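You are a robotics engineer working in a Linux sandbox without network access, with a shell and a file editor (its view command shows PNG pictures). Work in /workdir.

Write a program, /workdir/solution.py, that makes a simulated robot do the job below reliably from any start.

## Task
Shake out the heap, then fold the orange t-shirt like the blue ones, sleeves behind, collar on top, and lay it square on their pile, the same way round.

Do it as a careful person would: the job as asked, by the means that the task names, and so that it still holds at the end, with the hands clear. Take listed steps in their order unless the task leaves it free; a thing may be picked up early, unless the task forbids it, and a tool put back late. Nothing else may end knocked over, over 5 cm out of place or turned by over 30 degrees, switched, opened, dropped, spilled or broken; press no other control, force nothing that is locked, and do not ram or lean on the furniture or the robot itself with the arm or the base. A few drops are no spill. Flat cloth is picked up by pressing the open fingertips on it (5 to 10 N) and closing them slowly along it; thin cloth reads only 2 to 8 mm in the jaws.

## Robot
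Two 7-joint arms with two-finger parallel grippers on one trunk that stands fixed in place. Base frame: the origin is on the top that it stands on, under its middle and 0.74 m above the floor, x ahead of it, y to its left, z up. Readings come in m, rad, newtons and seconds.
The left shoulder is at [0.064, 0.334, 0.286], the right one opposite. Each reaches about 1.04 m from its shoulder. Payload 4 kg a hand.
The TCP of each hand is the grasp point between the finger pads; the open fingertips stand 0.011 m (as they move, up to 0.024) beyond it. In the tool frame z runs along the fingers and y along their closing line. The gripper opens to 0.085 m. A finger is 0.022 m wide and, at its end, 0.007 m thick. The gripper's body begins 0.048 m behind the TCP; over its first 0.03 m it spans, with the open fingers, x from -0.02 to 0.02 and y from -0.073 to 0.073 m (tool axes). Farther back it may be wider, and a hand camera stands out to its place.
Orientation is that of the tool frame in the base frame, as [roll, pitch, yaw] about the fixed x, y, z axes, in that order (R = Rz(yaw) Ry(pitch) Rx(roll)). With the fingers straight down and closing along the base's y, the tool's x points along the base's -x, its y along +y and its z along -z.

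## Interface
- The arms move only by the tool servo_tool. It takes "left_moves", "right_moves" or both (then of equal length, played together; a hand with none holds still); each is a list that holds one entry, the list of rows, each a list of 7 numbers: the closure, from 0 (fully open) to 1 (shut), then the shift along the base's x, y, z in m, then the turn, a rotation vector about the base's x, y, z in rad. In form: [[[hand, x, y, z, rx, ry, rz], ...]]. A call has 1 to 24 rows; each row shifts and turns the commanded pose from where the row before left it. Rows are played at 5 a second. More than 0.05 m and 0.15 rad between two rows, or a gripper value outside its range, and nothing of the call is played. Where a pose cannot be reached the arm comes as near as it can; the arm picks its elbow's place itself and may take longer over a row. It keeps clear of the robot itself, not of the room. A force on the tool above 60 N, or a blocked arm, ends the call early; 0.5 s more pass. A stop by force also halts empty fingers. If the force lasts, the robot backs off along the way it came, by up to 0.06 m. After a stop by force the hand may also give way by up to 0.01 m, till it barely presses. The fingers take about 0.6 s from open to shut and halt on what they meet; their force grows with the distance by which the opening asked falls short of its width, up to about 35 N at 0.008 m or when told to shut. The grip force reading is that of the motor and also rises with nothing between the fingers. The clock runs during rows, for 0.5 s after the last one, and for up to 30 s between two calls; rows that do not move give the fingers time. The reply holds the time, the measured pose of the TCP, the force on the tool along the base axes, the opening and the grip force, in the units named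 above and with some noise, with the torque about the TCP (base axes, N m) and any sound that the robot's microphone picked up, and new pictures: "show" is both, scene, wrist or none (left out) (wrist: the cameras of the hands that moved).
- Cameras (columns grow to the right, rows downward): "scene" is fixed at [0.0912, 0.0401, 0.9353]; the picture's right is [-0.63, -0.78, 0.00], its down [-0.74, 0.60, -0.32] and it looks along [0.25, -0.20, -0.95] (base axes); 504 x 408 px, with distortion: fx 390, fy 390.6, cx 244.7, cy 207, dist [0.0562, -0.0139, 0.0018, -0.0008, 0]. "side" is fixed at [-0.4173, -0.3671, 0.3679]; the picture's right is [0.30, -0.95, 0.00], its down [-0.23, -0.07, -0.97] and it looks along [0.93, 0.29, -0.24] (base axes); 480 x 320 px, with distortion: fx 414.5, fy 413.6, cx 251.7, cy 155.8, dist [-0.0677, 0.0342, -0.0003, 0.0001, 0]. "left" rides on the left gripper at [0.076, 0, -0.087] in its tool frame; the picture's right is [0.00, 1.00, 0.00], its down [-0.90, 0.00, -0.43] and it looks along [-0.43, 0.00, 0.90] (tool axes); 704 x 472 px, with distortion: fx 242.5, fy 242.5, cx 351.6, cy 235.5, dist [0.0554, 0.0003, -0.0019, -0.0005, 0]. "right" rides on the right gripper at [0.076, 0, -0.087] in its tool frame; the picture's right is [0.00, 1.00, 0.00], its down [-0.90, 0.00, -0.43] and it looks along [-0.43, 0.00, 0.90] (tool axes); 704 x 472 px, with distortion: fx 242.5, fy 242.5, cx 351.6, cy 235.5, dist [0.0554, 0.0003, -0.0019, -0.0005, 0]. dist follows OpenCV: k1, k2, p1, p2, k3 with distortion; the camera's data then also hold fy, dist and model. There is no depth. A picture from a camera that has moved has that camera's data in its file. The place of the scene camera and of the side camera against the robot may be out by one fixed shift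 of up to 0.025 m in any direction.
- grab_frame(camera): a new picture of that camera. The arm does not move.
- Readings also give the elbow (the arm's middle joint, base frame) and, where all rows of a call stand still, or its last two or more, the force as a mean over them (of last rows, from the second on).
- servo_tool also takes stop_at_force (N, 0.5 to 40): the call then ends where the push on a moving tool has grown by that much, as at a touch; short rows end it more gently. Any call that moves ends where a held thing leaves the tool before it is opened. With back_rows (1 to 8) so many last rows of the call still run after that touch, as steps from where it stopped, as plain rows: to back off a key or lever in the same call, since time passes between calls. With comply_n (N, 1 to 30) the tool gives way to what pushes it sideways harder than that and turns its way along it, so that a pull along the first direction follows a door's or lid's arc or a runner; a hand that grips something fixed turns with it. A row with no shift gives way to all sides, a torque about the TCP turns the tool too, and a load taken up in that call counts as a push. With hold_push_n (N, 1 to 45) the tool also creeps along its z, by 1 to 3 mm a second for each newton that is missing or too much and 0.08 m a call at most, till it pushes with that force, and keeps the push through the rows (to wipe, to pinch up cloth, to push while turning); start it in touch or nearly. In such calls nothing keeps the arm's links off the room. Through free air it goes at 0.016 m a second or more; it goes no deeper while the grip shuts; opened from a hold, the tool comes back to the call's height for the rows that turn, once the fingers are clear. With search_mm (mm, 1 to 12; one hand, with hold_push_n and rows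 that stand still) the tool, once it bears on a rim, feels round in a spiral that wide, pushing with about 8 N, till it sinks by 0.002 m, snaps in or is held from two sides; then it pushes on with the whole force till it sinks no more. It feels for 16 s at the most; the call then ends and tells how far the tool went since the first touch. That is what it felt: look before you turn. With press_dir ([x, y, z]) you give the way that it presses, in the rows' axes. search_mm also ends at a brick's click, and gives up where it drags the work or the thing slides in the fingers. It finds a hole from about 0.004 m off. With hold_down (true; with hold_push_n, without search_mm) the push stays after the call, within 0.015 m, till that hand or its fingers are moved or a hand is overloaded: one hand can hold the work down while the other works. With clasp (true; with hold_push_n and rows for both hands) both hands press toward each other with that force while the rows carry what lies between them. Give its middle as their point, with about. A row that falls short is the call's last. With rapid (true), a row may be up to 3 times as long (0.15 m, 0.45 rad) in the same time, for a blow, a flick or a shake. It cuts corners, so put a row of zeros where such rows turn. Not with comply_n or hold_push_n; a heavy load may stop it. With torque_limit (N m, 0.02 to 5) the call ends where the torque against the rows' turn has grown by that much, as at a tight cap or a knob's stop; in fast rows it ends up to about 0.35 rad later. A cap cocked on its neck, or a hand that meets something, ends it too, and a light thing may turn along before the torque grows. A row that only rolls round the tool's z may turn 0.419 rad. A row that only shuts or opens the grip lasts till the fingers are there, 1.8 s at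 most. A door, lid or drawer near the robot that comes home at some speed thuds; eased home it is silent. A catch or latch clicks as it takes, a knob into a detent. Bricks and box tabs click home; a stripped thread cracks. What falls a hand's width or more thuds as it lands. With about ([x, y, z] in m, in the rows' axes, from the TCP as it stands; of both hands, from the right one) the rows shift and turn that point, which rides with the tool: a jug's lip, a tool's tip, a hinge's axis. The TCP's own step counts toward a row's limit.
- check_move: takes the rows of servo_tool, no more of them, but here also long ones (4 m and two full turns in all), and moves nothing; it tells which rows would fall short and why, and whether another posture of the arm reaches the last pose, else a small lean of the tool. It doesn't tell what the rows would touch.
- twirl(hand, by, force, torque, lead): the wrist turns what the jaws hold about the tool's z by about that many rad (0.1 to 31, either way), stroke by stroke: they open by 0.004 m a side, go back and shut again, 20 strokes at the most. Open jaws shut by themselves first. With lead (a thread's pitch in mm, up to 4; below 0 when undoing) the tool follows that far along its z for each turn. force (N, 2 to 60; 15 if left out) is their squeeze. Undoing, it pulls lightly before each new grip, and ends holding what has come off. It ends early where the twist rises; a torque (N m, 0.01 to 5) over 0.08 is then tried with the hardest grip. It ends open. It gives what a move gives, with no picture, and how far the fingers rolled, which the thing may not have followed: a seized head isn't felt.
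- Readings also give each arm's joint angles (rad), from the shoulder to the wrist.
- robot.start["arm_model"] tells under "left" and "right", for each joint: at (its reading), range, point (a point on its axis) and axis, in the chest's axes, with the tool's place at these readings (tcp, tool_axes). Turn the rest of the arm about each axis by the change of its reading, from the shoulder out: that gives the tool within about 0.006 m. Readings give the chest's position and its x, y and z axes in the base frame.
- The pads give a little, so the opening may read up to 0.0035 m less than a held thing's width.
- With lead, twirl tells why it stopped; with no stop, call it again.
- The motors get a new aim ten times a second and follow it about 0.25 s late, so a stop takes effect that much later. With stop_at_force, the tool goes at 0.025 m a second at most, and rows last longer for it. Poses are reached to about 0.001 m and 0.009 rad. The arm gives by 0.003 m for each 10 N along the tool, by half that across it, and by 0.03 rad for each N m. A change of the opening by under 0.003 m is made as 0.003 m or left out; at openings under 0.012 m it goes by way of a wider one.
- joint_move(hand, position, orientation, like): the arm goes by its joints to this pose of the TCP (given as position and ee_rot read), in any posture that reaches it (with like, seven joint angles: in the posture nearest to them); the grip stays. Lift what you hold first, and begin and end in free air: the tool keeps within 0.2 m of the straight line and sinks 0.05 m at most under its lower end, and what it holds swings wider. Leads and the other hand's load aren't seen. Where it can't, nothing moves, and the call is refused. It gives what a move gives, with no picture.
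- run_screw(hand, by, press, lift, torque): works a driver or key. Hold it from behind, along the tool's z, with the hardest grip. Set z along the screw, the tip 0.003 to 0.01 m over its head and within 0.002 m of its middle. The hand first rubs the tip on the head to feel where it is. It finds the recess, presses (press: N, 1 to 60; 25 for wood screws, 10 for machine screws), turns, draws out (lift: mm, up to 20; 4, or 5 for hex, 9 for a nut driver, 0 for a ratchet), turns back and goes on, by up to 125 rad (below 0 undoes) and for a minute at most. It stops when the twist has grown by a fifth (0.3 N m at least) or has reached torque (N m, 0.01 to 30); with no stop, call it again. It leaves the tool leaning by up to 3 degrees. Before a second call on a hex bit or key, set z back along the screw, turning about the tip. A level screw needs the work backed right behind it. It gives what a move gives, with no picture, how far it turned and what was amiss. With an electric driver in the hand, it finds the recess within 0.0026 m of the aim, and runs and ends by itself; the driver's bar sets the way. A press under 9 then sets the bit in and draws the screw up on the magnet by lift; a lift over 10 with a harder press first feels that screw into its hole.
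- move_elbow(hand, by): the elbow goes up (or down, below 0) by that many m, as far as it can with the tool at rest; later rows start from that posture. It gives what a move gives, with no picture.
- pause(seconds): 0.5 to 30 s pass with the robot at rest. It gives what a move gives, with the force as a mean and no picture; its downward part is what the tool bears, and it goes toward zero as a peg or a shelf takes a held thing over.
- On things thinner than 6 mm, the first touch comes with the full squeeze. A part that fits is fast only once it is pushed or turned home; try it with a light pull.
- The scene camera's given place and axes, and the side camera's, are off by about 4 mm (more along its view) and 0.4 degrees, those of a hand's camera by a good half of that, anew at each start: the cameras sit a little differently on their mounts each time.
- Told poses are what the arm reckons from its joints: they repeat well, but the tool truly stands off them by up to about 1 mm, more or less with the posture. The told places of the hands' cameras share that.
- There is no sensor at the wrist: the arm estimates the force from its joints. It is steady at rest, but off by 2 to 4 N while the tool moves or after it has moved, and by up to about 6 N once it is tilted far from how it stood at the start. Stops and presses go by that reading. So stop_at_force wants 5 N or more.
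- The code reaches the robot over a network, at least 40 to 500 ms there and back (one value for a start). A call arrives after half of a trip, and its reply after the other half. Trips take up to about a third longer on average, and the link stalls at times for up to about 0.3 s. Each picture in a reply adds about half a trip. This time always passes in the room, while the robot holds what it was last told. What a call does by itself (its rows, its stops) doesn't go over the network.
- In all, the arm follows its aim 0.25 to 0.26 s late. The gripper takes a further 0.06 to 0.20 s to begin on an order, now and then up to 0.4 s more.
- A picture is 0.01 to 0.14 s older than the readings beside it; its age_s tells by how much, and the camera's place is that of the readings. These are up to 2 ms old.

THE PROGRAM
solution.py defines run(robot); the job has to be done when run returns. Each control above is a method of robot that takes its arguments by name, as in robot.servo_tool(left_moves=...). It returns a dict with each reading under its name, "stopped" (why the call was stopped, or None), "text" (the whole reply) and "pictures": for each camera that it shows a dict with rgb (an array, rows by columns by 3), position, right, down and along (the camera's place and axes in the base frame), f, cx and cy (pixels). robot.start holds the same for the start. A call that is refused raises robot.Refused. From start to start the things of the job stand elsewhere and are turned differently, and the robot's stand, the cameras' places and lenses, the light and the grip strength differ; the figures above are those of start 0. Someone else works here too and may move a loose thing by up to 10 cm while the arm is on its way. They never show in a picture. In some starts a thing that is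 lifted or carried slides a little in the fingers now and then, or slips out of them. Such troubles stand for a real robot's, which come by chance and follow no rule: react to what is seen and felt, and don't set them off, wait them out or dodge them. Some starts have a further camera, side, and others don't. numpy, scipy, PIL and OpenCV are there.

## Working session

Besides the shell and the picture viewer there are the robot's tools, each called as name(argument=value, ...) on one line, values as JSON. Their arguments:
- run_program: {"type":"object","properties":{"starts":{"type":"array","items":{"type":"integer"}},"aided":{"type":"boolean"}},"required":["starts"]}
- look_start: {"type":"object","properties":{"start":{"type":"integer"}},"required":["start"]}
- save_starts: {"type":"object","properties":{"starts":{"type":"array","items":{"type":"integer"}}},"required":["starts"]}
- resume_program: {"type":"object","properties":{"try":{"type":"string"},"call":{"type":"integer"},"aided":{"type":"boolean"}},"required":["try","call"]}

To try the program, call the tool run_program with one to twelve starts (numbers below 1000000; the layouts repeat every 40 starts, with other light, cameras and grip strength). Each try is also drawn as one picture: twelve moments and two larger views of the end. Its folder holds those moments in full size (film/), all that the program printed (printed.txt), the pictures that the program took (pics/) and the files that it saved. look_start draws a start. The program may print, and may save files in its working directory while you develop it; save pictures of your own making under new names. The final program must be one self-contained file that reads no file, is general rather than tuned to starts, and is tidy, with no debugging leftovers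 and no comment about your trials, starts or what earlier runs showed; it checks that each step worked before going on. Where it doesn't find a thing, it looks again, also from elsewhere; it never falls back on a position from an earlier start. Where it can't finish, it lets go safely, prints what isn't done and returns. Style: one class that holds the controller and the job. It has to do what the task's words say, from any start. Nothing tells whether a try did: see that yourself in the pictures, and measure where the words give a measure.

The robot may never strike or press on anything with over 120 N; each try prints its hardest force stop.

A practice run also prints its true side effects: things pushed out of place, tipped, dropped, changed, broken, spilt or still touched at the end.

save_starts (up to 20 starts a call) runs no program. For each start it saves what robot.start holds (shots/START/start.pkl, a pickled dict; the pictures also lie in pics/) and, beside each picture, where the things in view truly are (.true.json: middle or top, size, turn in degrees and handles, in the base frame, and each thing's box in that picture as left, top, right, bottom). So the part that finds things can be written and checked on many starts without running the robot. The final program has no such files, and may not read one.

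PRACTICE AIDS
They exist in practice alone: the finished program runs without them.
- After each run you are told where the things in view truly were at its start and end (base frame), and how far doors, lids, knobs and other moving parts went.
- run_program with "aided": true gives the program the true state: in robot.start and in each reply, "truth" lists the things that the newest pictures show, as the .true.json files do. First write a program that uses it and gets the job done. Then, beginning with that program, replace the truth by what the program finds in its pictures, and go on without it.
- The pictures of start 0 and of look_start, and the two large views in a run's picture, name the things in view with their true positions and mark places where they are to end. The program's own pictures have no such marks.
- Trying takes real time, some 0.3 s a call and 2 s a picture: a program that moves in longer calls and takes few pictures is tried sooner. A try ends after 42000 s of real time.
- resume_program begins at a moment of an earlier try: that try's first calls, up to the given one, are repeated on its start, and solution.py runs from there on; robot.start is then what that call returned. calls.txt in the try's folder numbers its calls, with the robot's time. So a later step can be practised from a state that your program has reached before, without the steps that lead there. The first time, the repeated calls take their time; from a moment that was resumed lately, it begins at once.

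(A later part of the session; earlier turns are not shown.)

```bash
cd /workdir/dev; cat p/5_hand.py; cat p/6_job.py
```

```text
    # Handling the cloth

    def approach(self, goals):
        """Bring hands over their goals, squaring the arms while the hands are still apart."""
        poses = {hand: self.parked(hand) for hand in HANDS}
        for hand, goal in goals.items():
            aside = (0, 0.05 * SIDE[hand] * (len(goals) - 1))
            poses[hand] = moved(goal, goal[XY] + aside, 0.19)
        self.travel(poses, fixed_end=False)
        for hand in goals:
            self.square_arm(hand)
        self.move({hand: [moved(goal, z=goal[Z] + 0.1)] for hand, goal in goals.items()})

    def touch_down(self, goals):
        """Lower open hands to their goals, or till they bear on something."""
        goals = dict(goals)
        while goals and self.play({hand: [goal] for hand, goal in goals.items()},
                                  step=0.02, stop_at_force=12):
            del goals[max(goals, key=lambda hand: self.reading[hand + "_force"][2])]

    def pinch(self, cloth, plan):
        """Press the open fingertips on the cloth and close them along it."""
        if plan.spots is None:
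            raise Setback("the shirt lies out of reach")
        spots, grasps = dict(plan.spots), dict(plan.grasps)
        for attempt in range(3):
            starts = {}
            for hand, spot in spots.items():
                grasp = grasps[hand]
                rise = (fingertip(spot.gap) + 0.002 - 0.0255) * np.cos(norm(grasp[LEAN]))
                starts[hand] = moved(grasp, grasp[XY] + self.sweep(spot, grasp), grasp[Z] + rise,
                                     gap=spot.gap)
            if attempt == 0:
                self.approach(starts)
                if not all(self.still_there(cloth, hand, spots[hand].point) for hand in spots):
                    if area(self.look(cloth.outline).mask ^ cloth.mask) > 0.25 * area(cloth.mask):
                        self.last = None
                        raise Setback("the shirt has been moved")
                    self.approach(starts)
            self.move({hand: [moved(start, z=start[Z] + 0.045)] for hand, start in starts.items()})
            self.last = None
            self.touch_down(starts)
            self.move({hand: self.closing(starts[hand], grasps[hand], self.at[hand][Z])
                       for hand in spots})
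            spots = {hand: spot._replace(gap=spot.gap + 0.012)
                     for hand, spot in spots.items() if not self.holds(hand)}
            if not spots:
                return
            self.move({hand: [moved(self.at[hand], z=self.at[hand][Z] + rise, gap=spot.gap)
                              for rise in (0.01, 0.02, 0.045)] for hand, spot in spots.items()})
            for hand, spot in spots.items():
                grasps[hand] = moved(grasps[hand], grasps[hand][XY] - 0.01 * towards(spot.out))
        raise Setback("the fingers found no cloth")

    @staticmethod
    def closing(start, grasp, z):
        """The way of a pinch. The hand rises as the closing fingers grow longer.

        It sways a little, because rows that only work the grip last much longer.
        """
        shares = np.array([0.2, 0.4, 0.6, 0.8, 1, 1, 1])
        way = start + shares[:, None] * (grasp - start)
        way[:5, XY] += 0.0008 * np.outer((-1, 1, -1, 1, -1), towards(grasp[YAW]))
        return moved(way, z=z + np.sqrt(shares) * (grasp[Z] - start[Z]))

    def release(self, aways, gap=0.036, loosen=0.0):
        """Open hands a little and draw them off the cloth, each by its own way.

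        As they rise they close in by `loosen`, in case the hem lies taut round a finger of each.
        """
        steps = ((0.1, 0, 0.0015, 1 / 3), (0.2, 0, 0.003, 2 / 3), (0.3, 0, 0.0045, 1),
                 (0.5, 0, 0.01, 1), (0.75, 0, 0.017, 1), (1, 0.3, 0.035, 1), (1, 1, 0.06, 1),
                 (1, 1, 0.1, 1))
        middle = np.mean([self.at[hand][XY] for hand in aways], 0)
        ways = {}
        for hand, away in aways.items():
            here = self.at[hand]
            inward = loosen * unit(middle - here[XY])
            ways[hand] = [moved(here, here[XY] + off * away + closer * inward, here[Z] + rise,
                                gap=opening * gap) for off, closer, rise, opening in steps]
        self.play(self.route(ways)[1])

    def smooth_out(self, hands, stroke):
        """Open hands and stroke out the creases that they have pinched."""
        steps = ((0, 0.001, 0.011), (0.02, 0.002, 0.022), (0.04, 0.002, 0.022), (0.33, 0.002, 0.022),
                 (0.66, 0.002, 0.022), (1, 0.004, 0.022), (1.2, 0.02, 0.03), (1.3, 0.06, 0.04),
                 (1.3, 0.1, 0.04))
        self.play(self.route({
            hand: [moved(self.at[hand], self.at[hand][XY] + share * stroke, self.at[hand][Z] + rise,
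                         gap=gap) for share, rise, gap in steps] for hand in hands})[1])

    def follow(self, ways, step=0.047):
        """Take what the hands hold along their ways, and over the pile where they cross it."""
        ways = subdivided(self.at, self.route(ways)[1], step, 0.14)
        for way in ways.values():
            floor = np.interp(self.pile_distance(way[:, XY]), (0.03, 0.065), (PILE_HEIGHT + 0.032, 0))
            way[:, Z] = np.maximum(way[:, Z], floor)
        self.move(ways)

    def stretch(self, limit):
        """Part the hands till the cloth between them is just taut. Returns their distance."""
        while True:
            line = self.at["left"][XY] - self.at["right"][XY]
            forces = np.subtract(self.reading["right_force"], self.reading["left_force"])
            slack = 3.5 - forces[XY] @ unit(line) / 2
            widen = min(0.012 if slack > 0 else slack / 600, limit - norm(line))
            if abs(widen) > 0.003:
                self.move({hand: [moved(here, here[XY] + SIDE[hand] * unit(line) * widen / 2)]
                           for hand, here in self.at.items()})
            if widen < 0.012:
                return norm(self.at["left"][XY] - self.at["right"][XY])

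    def shake(self, hands):
        z = self.at[hands[0]][Z]
        top = np.clip(0.5, z, z + 0.05)
        self.move({hand: [moved(self.at[hand], z=height)
                          for height in (top, top - 0.11, top, top - 0.11, z)] for hand in hands},
                  step=0.13)

    @staticmethod
    def drag_path(drop):
        return [(drop + 0.02, drop + 0.08, 0), (drop - 0.08, drop - 0.03, 0),
                (drop / 2 - 0.02, drop / 2 + 0.015, 0.1), (0.04, 0.06, 0.3), (0, 0.032, 0.3)]

    def plan_lay(self, hold, spots):
        def ways(spots, grasps, lay):
            down = self.hang_poses(spots, grasps, lay, hold.span, hold.splay,
                                   self.drag_path(hold.drop))
            up = self.carry(grasps, {hand: way[0] for hand, way in down.items()})
            return {hand: np.vstack([up[hand][1::2], down[hand][1:]]) for hand in spots}

        def choices(hands):
            return [(cost + 6 * sum(laid.lay is lay for laid in self.lays), lay)
                    for cost, lay in self.lay_places(hold, hands)]

        return self.plan(spots, choices, ways)

    def lay(self, cloth, hold, plan):
        """Pick the shirt up, shake it out and drag it down. Returns it as it then lies."""
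        self.lays.append(Laid(hold, plan.choice))
        self.missed += [spot.point for spot in plan.spots.values()]
        self.pinch(cloth, plan)
        self.missed.clear()
        hands, lay, path = list(plan.spots), plan.choice, self.drag_path(hold.drop)
        span = min(norm(self.at[hands[0]][XY] - self.at[hands[-1]][XY]), hold.span)
        hung = self.hang_poses(plan.spots, plan.grasps, lay, span, hold.splay, path)
        self.follow(self.carry(self.at, {hand: way[0] for hand, way in hung.items()}))
        self.raise_elbows()
        if len(hands) == 2:
            span = self.stretch(hold.span)
        self.shake(hands)
        down = self.hang_poses(plan.spots, plan.grasps, lay, span, hold.splay, path[1:])
        inward = {hand: 0.005 * unit(lay.end - way[-1, XY]) for hand, way in down.items()}
        for hand in hands:
            down[hand][-1, XY] += inward[hand]
        self.follow(down)
        self.release({hand: 0.014 * lay.drag + 1.5 * inward[hand] for hand in hands},
                     loosen=0.02 * (span > 0.2))
        self.last = self.lays[-1]
        return self.look(place(lay.end, lay.drag, [
            (x, y) for x in (-hold.span / 2, hold.span / 2) for y in (0.02, -hold.drop)]))

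    def let_go(self, lay_out=True):
        """Bring down whatever the hands still hold, and open them."""
        hands = [hand for hand in HANDS if self.holds(hand)]
        empty = [hand for hand in HANDS if hand not in hands]
        if empty:
            self.play({hand: [moved(self.at[hand], z=self.at[hand][Z] + rise, gap=0.05)
                              for rise in (0.01, 0.02, 0.05)] for hand in empty})
        if hands:
            if lay_out and len(hands) == 1 and self.at[hands[0]][Z] > 0.09:
                self.attempt(self.drag_down, hands[0])
            places = np.array([self.at[hand][XY] for hand in hands])
            z = 0.04 + PILE_HEIGHT * (self.pile_distance(places).min() < 0.04)
            self.play(self.route({hand: [moved(self.at[hand], z=z, lean=(0, 0))]
                                  for hand in hands})[1])
            self.release(dict.fromkeys(hands, np.zeros(2)), gap=0.06)

    def drag_down(self, hand):
        """Lay the shirt that hangs from one hand out on free table."""
        self.travel({OTHER[hand]: self.parked(OTHER[hand])})
        lay = self.lay_places(BY_ONE_TIP, (hand,))[0][1]
        way = self.hang_poses({hand: None}, self.at, lay, 0, None,
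                              self.drag_path(BY_ONE_TIP.drop))[hand]
        self.follow({hand: np.vstack([self.carry(self.at, {hand: way[0]})[hand], way[1:]])})
        self.centre = lay.end - 0.2 * lay.drag

    # Spreading the shirt

    @staticmethod
    def tip(cloth, point, inset=0.018, gap=0.05, leeway=0.026):
        near = cloth.points[norm(cloth.points - point, axis=1) < 0.06]
        out = unit(point - near.mean(0))
        return Spot(point - inset * out, heading(out), False, gap, leeway)

    def tips(self, cloth, origin):
        """The points of the shirt that stick out, those farthest from an origin first."""
        points = cloth.outline[cv2.convexHull(cloth.outline.astype(np.float32),
                                              returnPoints=False)[:, 0]]
        found = []
        for point in points[np.argsort(-norm(points - origin, axis=1))]:
            if all(norm(point - other) > 0.05 for other in found):
                found.append(point)
        return found

    @staticmethod
    def flap(cloth, held):
        """What sticks out most from the side of a shirt that hung from a point, if anything."""
        body = despeckled(cloth.mask, 0.034)
        depth = norm(cloth.points - held, axis=1)
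        lengths = (CELL * ndimage.distance_transform_edt(~body)[cloth.mask]
                   * (depth > 0.13) * (depth < depth.max() - 0.07))
        return cloth.points[lengths.argmax()] if body.any() and lengths.max() > 0.006 else None

    def hem_spots(self, cloth, corners):
        along = unit(corners[1] - corners[0])
        out = left_of(along) * np.sign(left_of(along) @ (corners[0] - cloth.points.mean(0)))
        spots = []
        for corner, inward in zip(corners, (along, -along)):
            points = local(corner + 0.024 * inward, out, cloth.points)
            edge = points[(abs(points[:, 0]) < 0.008) & (abs(points[:, 1]) < 0.06), 1]
            depth = 0.026 - (edge.max() if len(edge) else 0)
            spots.append(Spot(corner + 0.024 * inward - depth * out, heading(out), True, 0.036))
        return spots

    def released_corners(self, cloth, lay):
        """The corners of the hem that the hands have just laid down, if they lie clear."""
        corners = [self.tip_near(cloth, place(lay.end, lay.drag, (0.15 * x, 0.02)),
                                 unit(place(0, lay.drag, (x, 1)))) for x in (1, -1)]
        found = all(corner is not None for corner in corners)
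        return corners if found and 0.22 < norm(corners[0] - corners[1]) < 0.35 else None

    def lays_since(self, holds):
        """The holds used since the last of some kinds."""
        return list(itertools.takewhile(lambda hold: hold not in holds,
                                        (laid.hold for laid in reversed(self.lays))))

    def offers(self, cloth):
        """The ways to take the shirt next, each with a cost for the work that then remains.

        What hangs lowest from any point is a corner or a cuff, and what hangs lowest from
        that lies diagonally opposite. Held by these ends, the shirt opens but for one fold.
        Only the collar and the hem lead to each other; a sleeve between them is the way out.
        """
        hold, lay = self.last or (None, None)
        held = cloth.points.mean(0) if lay is None else lay.end + 0.3 * bool(hold.span) * lay.drag
        tips = self.tips(cloth, held)[:5]
        for tip in tips:
            shorter = norm(tips[0] - held) - norm(tip - held)
            yield 200 + 300 * shorter, BY_ONE_TIP, [self.tip(cloth, tip, 0.016, leeway=0.052)]
        if lay is None:
            return
        if hold == BY_ONE_TIP and cdist(cloth.outline, cloth.outline).max() < 0.43:
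            flap = self.flap(cloth, held)
            if flap is not None:
                yield 180, BY_A_FLAP, [self.tip(cloth, flap, 0.016)]

        first = self.tips(cloth, tips[0])[0]
        ends = first, self.tips(cloth, first)[0]
        used = self.lays_since(ROPES)
        shape = self.recognise(cloth, lay.drag) if hold.span else None
        doubt = 300 * max(0.9 - shape.match, 0) if shape else 0
        tries = len(self.lays_since([BY_THE_ENDS]))
        if norm(ends[0] - ends[1]) > 0.44 - 0.008 * max(tries - 4, 0) * (shape is None):
            yield (100 + 50 * used.count(BY_THE_ENDS) + doubt, BY_THE_ENDS,
                   [self.tip(cloth, end) for end in ends])
        if hold in (BY_THE_HEM, TO_CHANGE_HANDS) and not (shape.match > 0.85 and shape.corners):
            if corners := self.released_corners(cloth, lay):
                shape, doubt = Shape(1, area(cloth.star) > 0.0003, corners, None), 15
        if shape is None or shape.match < 0.7:
            return

        face_up = shape.face_up
        if face_up is None:
            face_up = bool(hold == BY_THE_SLEEVES and lay.side < 0)
        order = slice(None, None, -1 if face_up else 1)
        if shape.cuffs:
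            yield (45 + 40 * used.count(BY_THE_SLEEVES) + doubt, BY_THE_SLEEVES,
                   [self.tip(cloth, cuff, 0.022, 0.06) for cuff in shape.cuffs[order]])
        if shape.corners:
            clean = area(cloth.mask) > (0.098 if hold == BY_THE_ENDS else 0.088)
            cost = (30 if clean else 60) * used.count(BY_THE_HEM) + 70 * (not clean) + doubt
            spots = self.hem_spots(cloth, shape.corners[order])
< truncated lines 284-290 >
...hat setbacks do not recur, they blur the costs and add to those of missed spots.
        """
        offers = []
        for cost, hold, spots in self.offers(cloth):
            cost += 100 * any(norm(spot.point - point) < 0.03 for spot in spots for point in self.missed)
            offers.append((cost + self.random.uniform(0, 10 * self.setbacks), hold, spots))
        least, best = np.inf, None
        for cost, hold, spots in sorted(offers, key=lambda offer: offer[0]):
            if cost + 5 < least:
                plan = self.plan_lay(hold, spots)
                if plan.spots and cost + plan.cost < least:
                    least, best = cost + plan.cost, (hold, plan)
        if best is None:
            raise Setback("the shirt lies out of reach")
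        return best

    def spread(self):
        """Shake the shirt out and lay it down till it is flat and face down, with room to fold."""
        cloth = self.look()
        while self.reading["t"] < TIME_LIMIT:
            hold, plan = self.choose_lay(cloth)
            cloth = self.lay(cloth, hold, plan)
            if hold == BY_THE_HEM:
                flat = self.fit_flat(cloth, -plan.choice.drag)
                side = self.free_side(cloth.points.mean(0), flat.ahead)
                if (self.is_flat(cloth, flat, side)
                        and self.fold_costs(cloth.points, flat, [side])[0] < IMPOSSIBLE):
                    return cloth, flat, side
        raise Setback("the shirt does not lie flat")

    def is_flat(self, cloth, flat, side):
        """Whether the shirt lies face down with its sleeves out, judged less strictly in time.

        The side that is not the free one may lean on the pile.
        """
        leniency = min(self.lays_since(ROPES).count(BY_THE_HEM) - 1, 3)
        x = side * local(flat.hem, flat.ahead, cloth.points)[:, 0]
        return (area(cloth.star) < 0.0003 and flat.share > 0.94 - 0.03 * leniency
                and min(x.max(), 0.025 * self.meets_pile(cloth) - x.min()) > 0.16 - 0.002 * leniency)

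    def fold_costs(self, points, flat, sides=(1, -1)):
        """The costs of folding in sides of a flat shirt, and of stacking it."""
        plans = [self.plan_side(points, flat, side) for side in sides] + [self.plan_stack(flat)]
        return [plan.cost if plan else IMPOSSIBLE for plan in plans]

    # Folding

    @staticmethod
    def edge_spot(origin, ahead, point, out, gap, leeway=0.0):
        """A spot at an edge, given in axes of its own."""
        return Spot(place(origin, ahead, point), heading(place(0, ahead, out)), True, gap, leeway)

    @staticmethod
    def swing(spots, grasps, targets):
        """Ways that take pinched spots through upright arcs to their targets."""
        shares = np.linspace(0, 1, 9)[1:]
        ways = {}
        for (hand, spot), target in zip(spots.items(), targets):
            grasp, line = grasps[hand], target - spot.point
            ways[hand] = moved(
                np.tile(grasp, (8, 1)),
                grasp[XY] + np.outer(1 - np.cos(np.pi * shares), target - grasp[XY]) / 2,
                grasp[Z] + (0.037 - grasp[Z]) * shares + 0.35 * norm(line) * np.sin(np.pi * shares),
                lean=np.outer(1 - shares, grasp[LEAN]) + 0.3 * np.outer(shares, unit(line)))
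        return ways

    def plan_side(self, points, flat, side):
        """How to fold in what lies beyond the fold line on one side; None if nothing does.

        The targets fall a little short, since a fold can be drawn in but not pushed out.
        """
        x, y = (local(flat.hem, flat.ahead, points) * (side, 1)).T
        beyond = x > FOLD_LINE + 0.026
        rows = []
        if np.sum(beyond & (y < 0.2)) > 10:
            rows.append(max(y[beyond].min(), -0.005) + 0.022)
        if np.sum(beyond & (y >= 0.2)) > 10:
            rows.append(y[np.argmax((x + 0.4 * y) * beyond * (y >= 0.2))] - 0.024)
        if not rows:
            return None
        points = np.array([(x[abs(y - row) < 0.008].max() - 0.026, row) for row in rows])
        points[:, 0] = np.maximum(points[:, 0], FOLD_LINE + 0.005)
        if len(rows) == 2 and rows[1] - rows[0] < 0.13:
            points = points[1:]
        spots = [self.edge_spot(flat.hem, flat.ahead, point * (side, 1), (side, 0), 0.036, 0.013)
                 for point in points]
        points[:, 0] -= np.maximum(2 * (points[:, 0] - FOLD_LINE) - 0.025 + 0.02 * (points[:, 1] < 0.2),
                                   0.025)
        targets = place(flat.hem, flat.ahead, points * (side, 1))
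        return self.plan(spots, lambda hands: [(0, targets)], self.swing)

    def draw_in(self, hands, flat, side):
        """Move what the hands hold inward till the fold lies on the fold line."""
        for unseen in (0.008, 0):
            overhangs = [self.overhang(hand, flat, side) for hand in hands]
            steps = np.clip([2 * (unseen if each is None else each) for each in overhangs], 0, 0.045)
            if steps.max() < 0.007:
                return
            inward = side * left_of(flat.ahead)
            self.follow({hand: [moved(self.at[hand], self.at[hand][XY] + step * inward)]
                         for hand, step in zip(hands, steps)})

    def look_at_flat(self, flat):
        """Find the shirt, and make sure that its middle still lies where it should."""
        cloth = self.look(place(flat.hem, flat.ahead, [(0, 0), (0, LENGTH)]))
        middle = list(itertools.product((-0.05, 0, 0.05), np.linspace(0.03, 0.35, 8)))
        if lookup(cloth.mask, place(flat.hem, flat.ahead, middle)).mean() < 0.85:
            raise Setback("the shirt no longer lies flat")
        return cloth

    def fold_side(self, cloth, flat, side):
        """Fold one side in, with its sleeve, till nothing of it is left outside."""
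        for _ in range(3):
            plan = self.plan_side(cloth.points, flat, side)
            if plan is None:
                break
            self.pinch(cloth, plan)
            try:
                self.follow(self.swing(plan.spots, self.at, plan.choice))
                self.draw_in(plan.spots, flat, side)
                self.smooth_out(plan.spots, 0.016 * side * left_of(flat.ahead))
            except Setback:
                self.let_go(lay_out=False)
            cloth = self.look_at_flat(flat)
        return cloth

    @staticmethod
    def slide(spots, grasps, choice):
        """Ways that draw the shirt along the table from one set of axes to another."""
        flat, goal = choice
        shares, rises = np.array([(0.05, 0.008), (0.5, 0.01), (0.95, 0.01), (1, 0.005)]).T
        ways = {}
        for hand in spots:
            grasp = grasps[hand]
            end = moved(grasp, place(goal.hem, goal.ahead, local(flat.hem, flat.ahead, grasp[XY])),
                        yaw=grasp[YAW] + wrap(heading(goal.ahead) - heading(flat.ahead)))
            ways[hand] = moved(grasp + np.outer(shares, end - grasp), z=grasp[Z] + rises)
        return ways

    def plan_slide(self, cloth, flat, side):
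        """How to draw the shirt away from the pile by the side that is folded in."""
        outline = np.c_[side * np.minimum(RIM[:, 0], FOLD_LINE), RIM[:, 1]]
        rows = np.array([0.085, 0.3])
        held = np.c_[side * (self.side_edge(cloth, flat, side, rows) - 0.026), rows]
        options = []
        for distance, slant, turn in itertools.product(
                np.arange(0.03, 0.14, 0.02), (-0.4, -0.2, 0, 0.2, 0.4), np.linspace(-0.24, 0.24, 7)):
            ahead = towards(heading(flat.ahead) + turn)
            middle = place(flat.hem, flat.ahead, (side * distance, 0.2 + slant * distance))
            goal = Flat(middle - 0.2 * ahead, ahead, flat.share)
            points, ends = (place(goal.hem, goal.ahead, part) for part in (outline, held))
            if abs(turn) * 0.2 < distance:
                cost = (excess(0.035 - self.pile_distance(points).min(), 0.012)
                        + self.clutter(points).max() + self.footing(ends).sum()
                        + 150 * distance ** 2 + 8 * slant ** 2 + 40 * turn ** 2)
                ease = min(sum(lookup(self.ease[hand][0], end) for hand, end in zip(order, ends))
                           for order in ORDERS)
                options.append((cost + ease, cost, goal, points))
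        options.sort(key=lambda option: option[0])
        choices = [(cost + np.minimum(self.fold_costs(points, goal, [-side]), 40).sum(), (flat, goal))
                   for _, cost, goal, points in options[:24:2]]
        spots = [self.edge_spot(flat.hem, flat.ahead, point, (side, 0), 0.036) for point in held]
        return self.plan(spots, lambda hands: choices, self.slide)

    def make_room(self, cloth, flat, side):
        """Draw the shirt clear of the pile, which also pulls its other side flat."""
        plan = self.plan_slide(cloth, flat, side)
        if plan.spots is None:
            return cloth, flat
        self.pinch(cloth, plan)
        self.follow(self.slide(plan.spots, self.at, plan.choice), step=0.025)
        flat = plan.choice[1]
        self.release(dict.fromkeys(plan.spots, -0.015 * side * left_of(flat.ahead)))
        cloth = self.look_at_flat(flat)
        return cloth, self.fit_fold(cloth, flat, side)

    def fold_sides(self, cloth, flat, side):
        """Fold both sides in, the free one first. Returns the strip that is left, and its axes."""
        cloth = self.fold_side(cloth, flat, side)
        flat = self.fit_fold(cloth, flat, side)
        if self.meets_pile(cloth):
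            cloth, flat = self.make_room(cloth, flat, side)
        for each in (-side, side):
            cloth = self.fold_side(cloth, flat, each)
        strip = self.fit_strip(cloth, flat)
        if strip.share < 0.85 or area(cloth.star) > 0.001:
            raise Setback("the sides are not folded in evenly")
        return cloth, strip

    # Stacking

    def stack_path(self, row, neck):
        """The path of the shoulders, pinched at a row of the strip, as it is laid on the pile.

        The hem lands where it leaves just enough cloth to reach the far edge and, from
        there, the near one.
        """
        edge = self.pile.size[1] / 2
        landing, end = neck - 3 * edge - 0.038, edge - (neck - row) + 0.012
        path = [(landing, row + 0.075, 0), (landing, row + 0.045, 0), (-edge - 0.022, row - 0.135, 0),
                (-edge + 0.045, row - 0.17, 0), (end - 0.075, 0.143, -0.1), (end - 0.03, 0.083, -0.2),
                (end, 0.036, -0.3)]
        return np.array(path) + (0, PILE_HEIGHT, 0)

    def lay_on_pile(self):
        return Lay(self.pile.centre, -self.pile.collar, 1)

    def stack_ways(self, spots, grasps, choice):
        """Ways that peel the strip off the table, carry it to the pile and lay it down."""
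        path, peel = choice
        span = norm(spots["left"].point - spots["right"].point) + 0.004
        down = self.hang_poses(spots, grasps, self.lay_on_pile(), span, None, path)
        shares, rises = np.array([(0, 0.06), (0.6, 0.55), (1, 1)]).T
        up = {hand: moved(np.tile(grasp, (3, 1)), grasp[XY] + np.outer(shares, peel),
                          grasp[Z] + rises * (path[0, 1] - grasp[Z]))
              for hand, grasp in grasps.items()}
        over = self.carry({hand: up[hand][-1] for hand in HANDS},
                          {hand: down[hand][0] for hand in HANDS})
        return {hand: np.vstack([up[hand], over[hand][2:-1], down[hand]]) for hand in HANDS}

    def plan_stack(self, strip, column=0.074, row=LENGTH - 0.062, neck=LENGTH):
        spots = [self.edge_spot(strip.hem, strip.ahead, (x, row), (0, 1), 0.066)
                 for x in (-column, column)]
        path = self.stack_path(row, neck)
        choices = [(cost, (path, -peel * strip.ahead))
                   for cost, peel in ((0, 0.26), (3, 0.18), (7, 0.1))]
        return self.plan(spots, lambda hands: choices, self.stack_ways)

    def stack(self, cloth, strip):
        """Hang the strip from its shoulders and fold it in half as it is laid on the pile."""
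        x, y = local(strip.hem, strip.ahead, cloth.points).T
        column = np.clip(abs(np.percentile(x[y > y.max() - 0.09], (1, 99))).mean() - 0.022,
                         0.066, 0.078)
        row = np.mean([y[abs(x - at) < 0.008].max() for at in (-column, column)]) - 0.052
        self.find_pile(self.pile.centre)
        plan = self.plan_stack(strip, column, row, y.max())
        self.pinch(cloth, plan)
        ways, down = self.stack_ways(plan.spots, self.at, plan.choice), plan.choice[0][1:]
        self.follow({hand: way[:-len(down)] for hand, way in ways.items()}, step=0.04)
        self.raise_elbows()
        self.reading = self.robot.pause(seconds=1.0)
        span = self.stretch(2 * column + 0.004)
        self.follow(self.hang_poses(plan.spots, plan.grasps, self.lay_on_pile(), span, None, down),
                    step=0.033)
        self.smooth_out(HANDS, 0.06 * self.pile.collar)

    def look_at_pile(self):
        corners = np.array([(-0.5, -0.5), (0.5, 0.5)]) * self.pile.size
        return self.look(place(self.pile.centre, self.pile.collar, corners), PILE_HEIGHT + 0.012)

    def is_neat(self, cloth):
        """Whether the shirt covers the pile, print up, with nothing sticking out."""
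        points = local(self.pile.centre, self.pile.collar, cloth.points)
        low, high = np.percentile(points, (1, 99), axis=0)
        misses = np.r_[low + self.pile.size / 2, high - self.pile.size / 2]
        beside = self.blue_mask(cloth.view) & ~grown(cloth.mask, 0.03)
        return (abs(misses).max() < 0.02 and abs(high - low - self.pile.size).max() < 0.022
                and (np.maximum(low - points, points - high) < 0.013).all()
                and area(cloth.star) > 0.001 and area(beside) < 0.0005)

    def do_job(self):
        if self.pile is None:
            self.survey()
        while True:
            self.stack(*self.fold_sides(*self.spread()))
            if self.is_neat(self.look_at_pile()):
                return
            if self.reading["t"] > LAST_RESTART:
                print("The shirt lies folded on the pile, but not squarely.")
                return

    def attempt(self, step, *arguments):
        """Take a step. Returns what went wrong, if anything."""
        try:
            step(*arguments)
        except (Setback, self.robot.Refused, ValueError) as setback:
            return setback
        return None

    def work(self):
        """Do the job, starting over after a setback for as long as there is time."""
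        while setback := self.attempt(self.do_job):
            self.attempt(self.let_go)
            self.setbacks += 1
            if self.reading["t"] > TIME_LIMIT or self.setbacks > 20:
                print(f"The shirt is not neatly folded on the pile: {setback}.")
                break
        self.attempt(self.play, {hand: [moved(here, z=max(here[Z], 0.25))]
                                 for hand, here in self.at.items()})


def run(robot):
    ShirtFolder(robot).work()
```

```bash
cd /workdir/dev; cat p/4_plan.py; sed -n 92,112p p/6_job.py
```

```text
    # Planning

    def footing(self, points):
        """A penalty for fingertips at the table's edge, at the pile's edge or by the stand."""
        from_pile = self.pile_distance(points)
        return (excess(0.008 - lookup(self.edge_distance, points), 0.005)
                + excess(np.minimum(0.02 - from_pile, from_pile + 0.018), 0.002)
                + excess(0.07 - lookup(UPRIGHT_DISTANCE, points), 0.005))

    def clutter(self, points):
        """A penalty for cloth that would not lie on free table, a slight one if only just."""
        gaps = np.array([lookup(self.edge_distance, points), points[..., 0] + 0.04,
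                         np.maximum(self.pile_distance(points), -0.05),
                         1.5 * (lookup(UPRIGHT_DISTANCE, points) - 0.058)])
        return (excess(0.018 - gaps, 0.012) + excess(0.11 - gaps, 0.09)).sum(0)

    @staticmethod
    def sweep(spot, grasps):
        """From the point of a pinch to the middle of the open jaws."""
        across = left_of(towards(grasps[..., YAW]))
        outward = np.sign(across @ towards(spot.out))[..., None] * across
        return outward * spot.at_edge * spot.gap / 2

    def grasps(self, hand, spot):
        """Poses in which a hand can end a pinch, the best few either way round, and costs."""
        turn, tilt, shift, flip = np.array(list(itertools.product(
            np.linspace(-1, 1, 7) * (0.39 if spot.at_edge else 0.9), np.linspace(-0.48, 0.48, 9),
            np.arange(0, spot.leeway + 0.001, 0.013), (0, np.pi)))).T
        arm = heading(spot.point - SHOULDER[hand][XY])
        yaw = arm + wrap(spot.out + spot.at_edge * np.pi / 2 + turn + flip - arm)
        points = spot.point - shift[:, None] * towards(spot.out)
        lean = towards(yaw) * tilt[:, None]
        z = self.ground(points) + 0.0255 * np.cos(tilt) + 0.008 * abs(tilt) - 0.0012 * spot.at_edge
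        poses = moved(np.zeros((len(yaw), 7)), points + 0.022 * lean, z, yaw, lean)
        middle, jaw = points + self.sweep(spot, poses), left_of(towards(yaw)) * spot.gap / 2
        costs = (self.strain(hand, poses) + 12 * tilt ** 2 + (shift / 0.012) ** 2
                 + (15 if spot.at_edge else 3) * turn ** 2
                 + self.footing(middle + jaw) + self.footing(middle - jaw)
                 + 200 * (self.ground(middle + jaw) != self.ground(middle - jaw)))
        best = [np.argsort(np.where(flip == way, costs, np.inf))[:16] for way in (0, np.pi)]
        return [(poses[chosen], costs[chosen]) for chosen in best]

    def grasp_choices(self, spots):
        """The best grasps of the hands on their spots, for each way round of the hands."""
        options = [self.grasps(hand, spots[hand]) if hand in spots
                   else [(self.parked(hand)[None], np.zeros(1))] for hand in HANDS]
        for (left, left_costs), (right, right_costs) in itertools.product(*options):
            costs = left_costs[:, None] + right_costs + self.crowding(left, right)
            first, second = np.unravel_index(costs.argmin(), costs.shape)
            yield costs.min(), {"left": left[first], "right": right[second]}

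    def plan(self, spots, choices, ways):
        """Choose hands and grasps for spots, and the best of some choices of what follows.

        `choices(hands)` lists costs and choices; `ways(spots, grasps, choice)` gives the
        hands' ways for one of them.
        """
        options = []
        for hands in itertools.permutations(HANDS, len(spots)):
            taken = dict(zip(hands, spots))
            options += [(cost + extra, taken, grasps, choice)
                        for cost, grasps in self.grasp_choices(taken)
                        for extra, choice in choices(hands)]
        best = Plan(IMPOSSIBLE, None, None, None)
        for cost, taken, grasps, choice in sorted(options, key=lambda option: option[0])[:40]:
            if cost < best.cost - 0.5:
                cost += self.route(ways(taken, grasps, choice), grasps)[0]
                if cost < best.cost:
                    best = Plan(cost, taken, grasps, choice)
        return best

    def rate_lays(self, hold, hands):
        """Lays all over the table with rough costs: of the room, of later pinches, of the lay."""
        ends = GRID[::8, ::8][(self.edge_distance[::8, ::8] > 0.02) & (GRID[::8, ::8, 0] > 0.04)]
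        index, angle, sides = (part.ravel() for part in np.meshgrid(
            np.arange(len(ends)), np.radians(np.arange(0, 360, 7.5)), np.arange(len(hold.sides))))
        side, room = np.array(hold.sides, float)[sides].T
        end, drag = ends[index], towards(angle)

        def at(x, y):
            return place(end, drag, np.c_[x * side, np.full(len(side), y)])

        def reach(level, places):
            cost = sum(lookup(self.ease[hand][level], places[hand]) for hand in places)
            if level == 0:
                cost += sum(np.minimum(self.footing(point), 30) for point in places.values())
            return cost + (tangle(places["left"], places["right"]) if len(places) == 2 else 0)

        clutter = self.clutter(GRID)
        for half, front, rear, weight in hold.boxes:
            for x, y in itertools.product(np.linspace(-half, half, int(half / 0.025) + 2),
                                          np.linspace(front, rear, int((front - rear) / 0.05) + 2)):
                room += weight * lookup(clutter, at(x, y))
            keep = room < room.min() + 60
            end, drag, side, room = end[keep], drag[keep], side[keep], room[keep]
        for upright in UPRIGHTS:
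            x, y = local(end, drag, upright).T
            room += excess(-np.max([abs(x) - hold.span / 2 - 0.01, y - 0.065, -y - hold.drop], 0), 0.006)
        later = sum(np.min([reach(0, dict(zip(order, (at(*pair.first), at(*pair.second)))))
                            for order in ORDERS[:2 - pair.handed]], 0) for pair in hold.pairs)
        effort = sum(reach(level, {hand: at(x * hold.span, -back)
                                   for hand, x in zip(hands, (-0.5, 0.5))}) / 2
                     for level, back in ((2, hold.drop + 0.02), (1, hold.drop / 2), (0, 0)))
        return Lay(end, drag, side), room, later, effort

    def later_cost(self, hold, lay):
        """The cost of the pinches that follow a lay, if the shirt lands a little askew."""
        total = 0
        for drag in towards(heading(lay.drag) + np.array([-0.06, 0.06])):
            if hold == BY_THE_HEM:
                flat = Flat(lay.end + 0.02 * drag, -drag, 1)
                total += sum(min(50, cost) for cost in self.fold_costs(place(*flat[:2], RIM), flat))
                continue
            for pair in hold.pairs:
                points = np.array(pair[:2])
                outs = [pair.out] * 2 if pair.out else points - points.mean(0)
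                points, outs = (place(0, drag, np.multiply(part, (lay.side, 1)))
                                for part in (points, outs))
                spots = [Spot(lay.end + point, heading(out), bool(pair.out), 0.045)
                         for point, out in zip(points, outs)]
                total += min(50, *(cost for order in ORDERS[:2 - pair.handed]
                                   for cost, _ in self.grasp_choices(dict(zip(order, spots)))))
        return total / 2

    def lay_places(self, hold, hands):
        """The best few lays with their costs, the first hand holding the first point."""
        if (hold, hands) not in self.places:
            lays, room, later, effort = self.rate_lays(hold, hands)

            def unlike(index):
                return (norm(lays.end - lays.end[index], axis=1) + abs(lays.side - lays.side[index])
                        + 0.2 * norm(lays.drag - lays.drag[index], axis=1))

            rough, exact = room + later + effort, np.full(len(room), np.inf)
            for count in range(30):
                best = rough.argmin()
                if rough[best] > exact.min() + 12 - count:
                    break
                exact[best] = room[best] + effort[best] + self.later_cost(
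                    hold, Lay(*(part[best] for part in lays)))
                rough[unlike(best) < 0.025 + 0.03 * (exact[best] < rough[best] + 6)] = np.inf
            self.places[hold, hands] = [
                (exact[index] - effort[index], Lay(*(part[index] for part in lays)))
                for index in np.argsort(exact)[:7] if np.isfinite(exact[index])]
        return self.places[hold, hands]

    @staticmethod
    def hang_poses(spots, grasps, lay, span, splay, path):
        """Poses along a lay, whose path lists the distance back, the height and the pitch.

        The hands turn so that what they hold points outward, and ahead by `splay`; without
        it they turn with the line between them. A wrist near its stop gives up some of that.
        """
        back, z, pitch = np.array(path).T
        give = np.inf if len(spots) == 1 else 0.15 if splay is None else 0.8
        ways = {}
        for hand, x in zip(spots, (-lay.side, lay.side)):
            grasp = grasps[hand]
            points = place(lay.end, lay.drag, np.c_[np.full(len(back), x * span / 2), -back])
            if len(spots) == 2:
                line = SIDE[hand] * (grasp[XY] - grasps[OTHER[hand]][XY])
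                turn = bearing(-x * SIDE[hand] * left_of(lay.drag)) - bearing(line)
            else:
                turn = np.diff(heading(np.array([grasp[XY], lay.end]) - SHOULDER[hand][XY]))[0]
            if splay is not None:
                out = heading(lay.drag) - x * (np.pi / 2 - splay)
                turn += np.clip(wrap(out - spots[hand].out - turn), -1.2, 1.2)
            arm = heading(points - SHOULDER[hand][XY])
            yaw = grasp[YAW] + turn
            yaw += np.clip(np.clip(yaw - arm, 0.35 - YAW_RANGE, YAW_RANGE - 0.35) + arm - yaw,
                           -give, give)
            ways[hand] = moved(np.zeros((len(back), 7)), points, z, yaw, pitch[:, None] * lay.drag)
        return ways

    @staticmethod
    def carry(starts, goals):
        """Ways that lift what the hands hold and turn it about its middle to new poses."""
        shares, rises = np.array([(0, 0.12), (0.1, 0.5), (0.3, 0.85), (0.55, 1), (0.8, 1), (1, 1)]).T
        middles = np.array([np.mean([poses[hand][XY] for hand in goals], 0)
                            for poses in (starts, goals)])
        ways = {}
        for hand, goal in goals.items():
            start = starts[hand]
            arms = SIDE[hand] * (np.array([start[XY], goal[XY]]) - middles)
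            arms = (np.interp(shares, (0, 1), norm(arms, axis=1))[:, None]
                    * towards(np.interp(shares, (0, 1), bearing(arms))))
            ways[hand] = moved(start + shares[:, None] * (goal - start),
                               middles[0] + shares[:, None] * (middles[1] - middles[0])
                               + SIDE[hand] * arms, start[Z] + rises * (goal[Z] - start[Z]))
        return ways

                   [self.tip(cloth, cuff, 0.022, 0.06) for cuff in shape.cuffs[order]])
        if shape.corners:
            clean = area(cloth.mask) > (0.098 if hold == BY_THE_ENDS else 0.088)
            cost = (30 if clean else 60) * used.count(BY_THE_HEM) + 70 * (not clean) + doubt
            spots = self.hem_spots(cloth, shape.corners[order])
            yield cost + 30 * face_up, BY_THE_HEM, spots
            yield cost + 35 + 30 * used.count(TO_CHANGE_HANDS), TO_CHANGE_HANDS, spots

    def choose_lay(self, cloth):
        """The cheapest offer and its plan.

        So that setbacks do not recur, they blur the costs and add to those of missed spots.
        """
        offers = []
        for cost, hold, spots in self.offers(cloth):
            cost += 100 * any(norm(spot.point - point) < 0.03 for spot in spots for point in self.missed)
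            offers.append((cost + self.random.uniform(0, 10 * self.setbacks), hold, spots))
        least, best = np.inf, None
        for cost, hold, spots in sorted(offers, key=lambda offer: offer[0]):
            if cost + 5 < least:
                plan = self.plan_lay(hold, spots)
```

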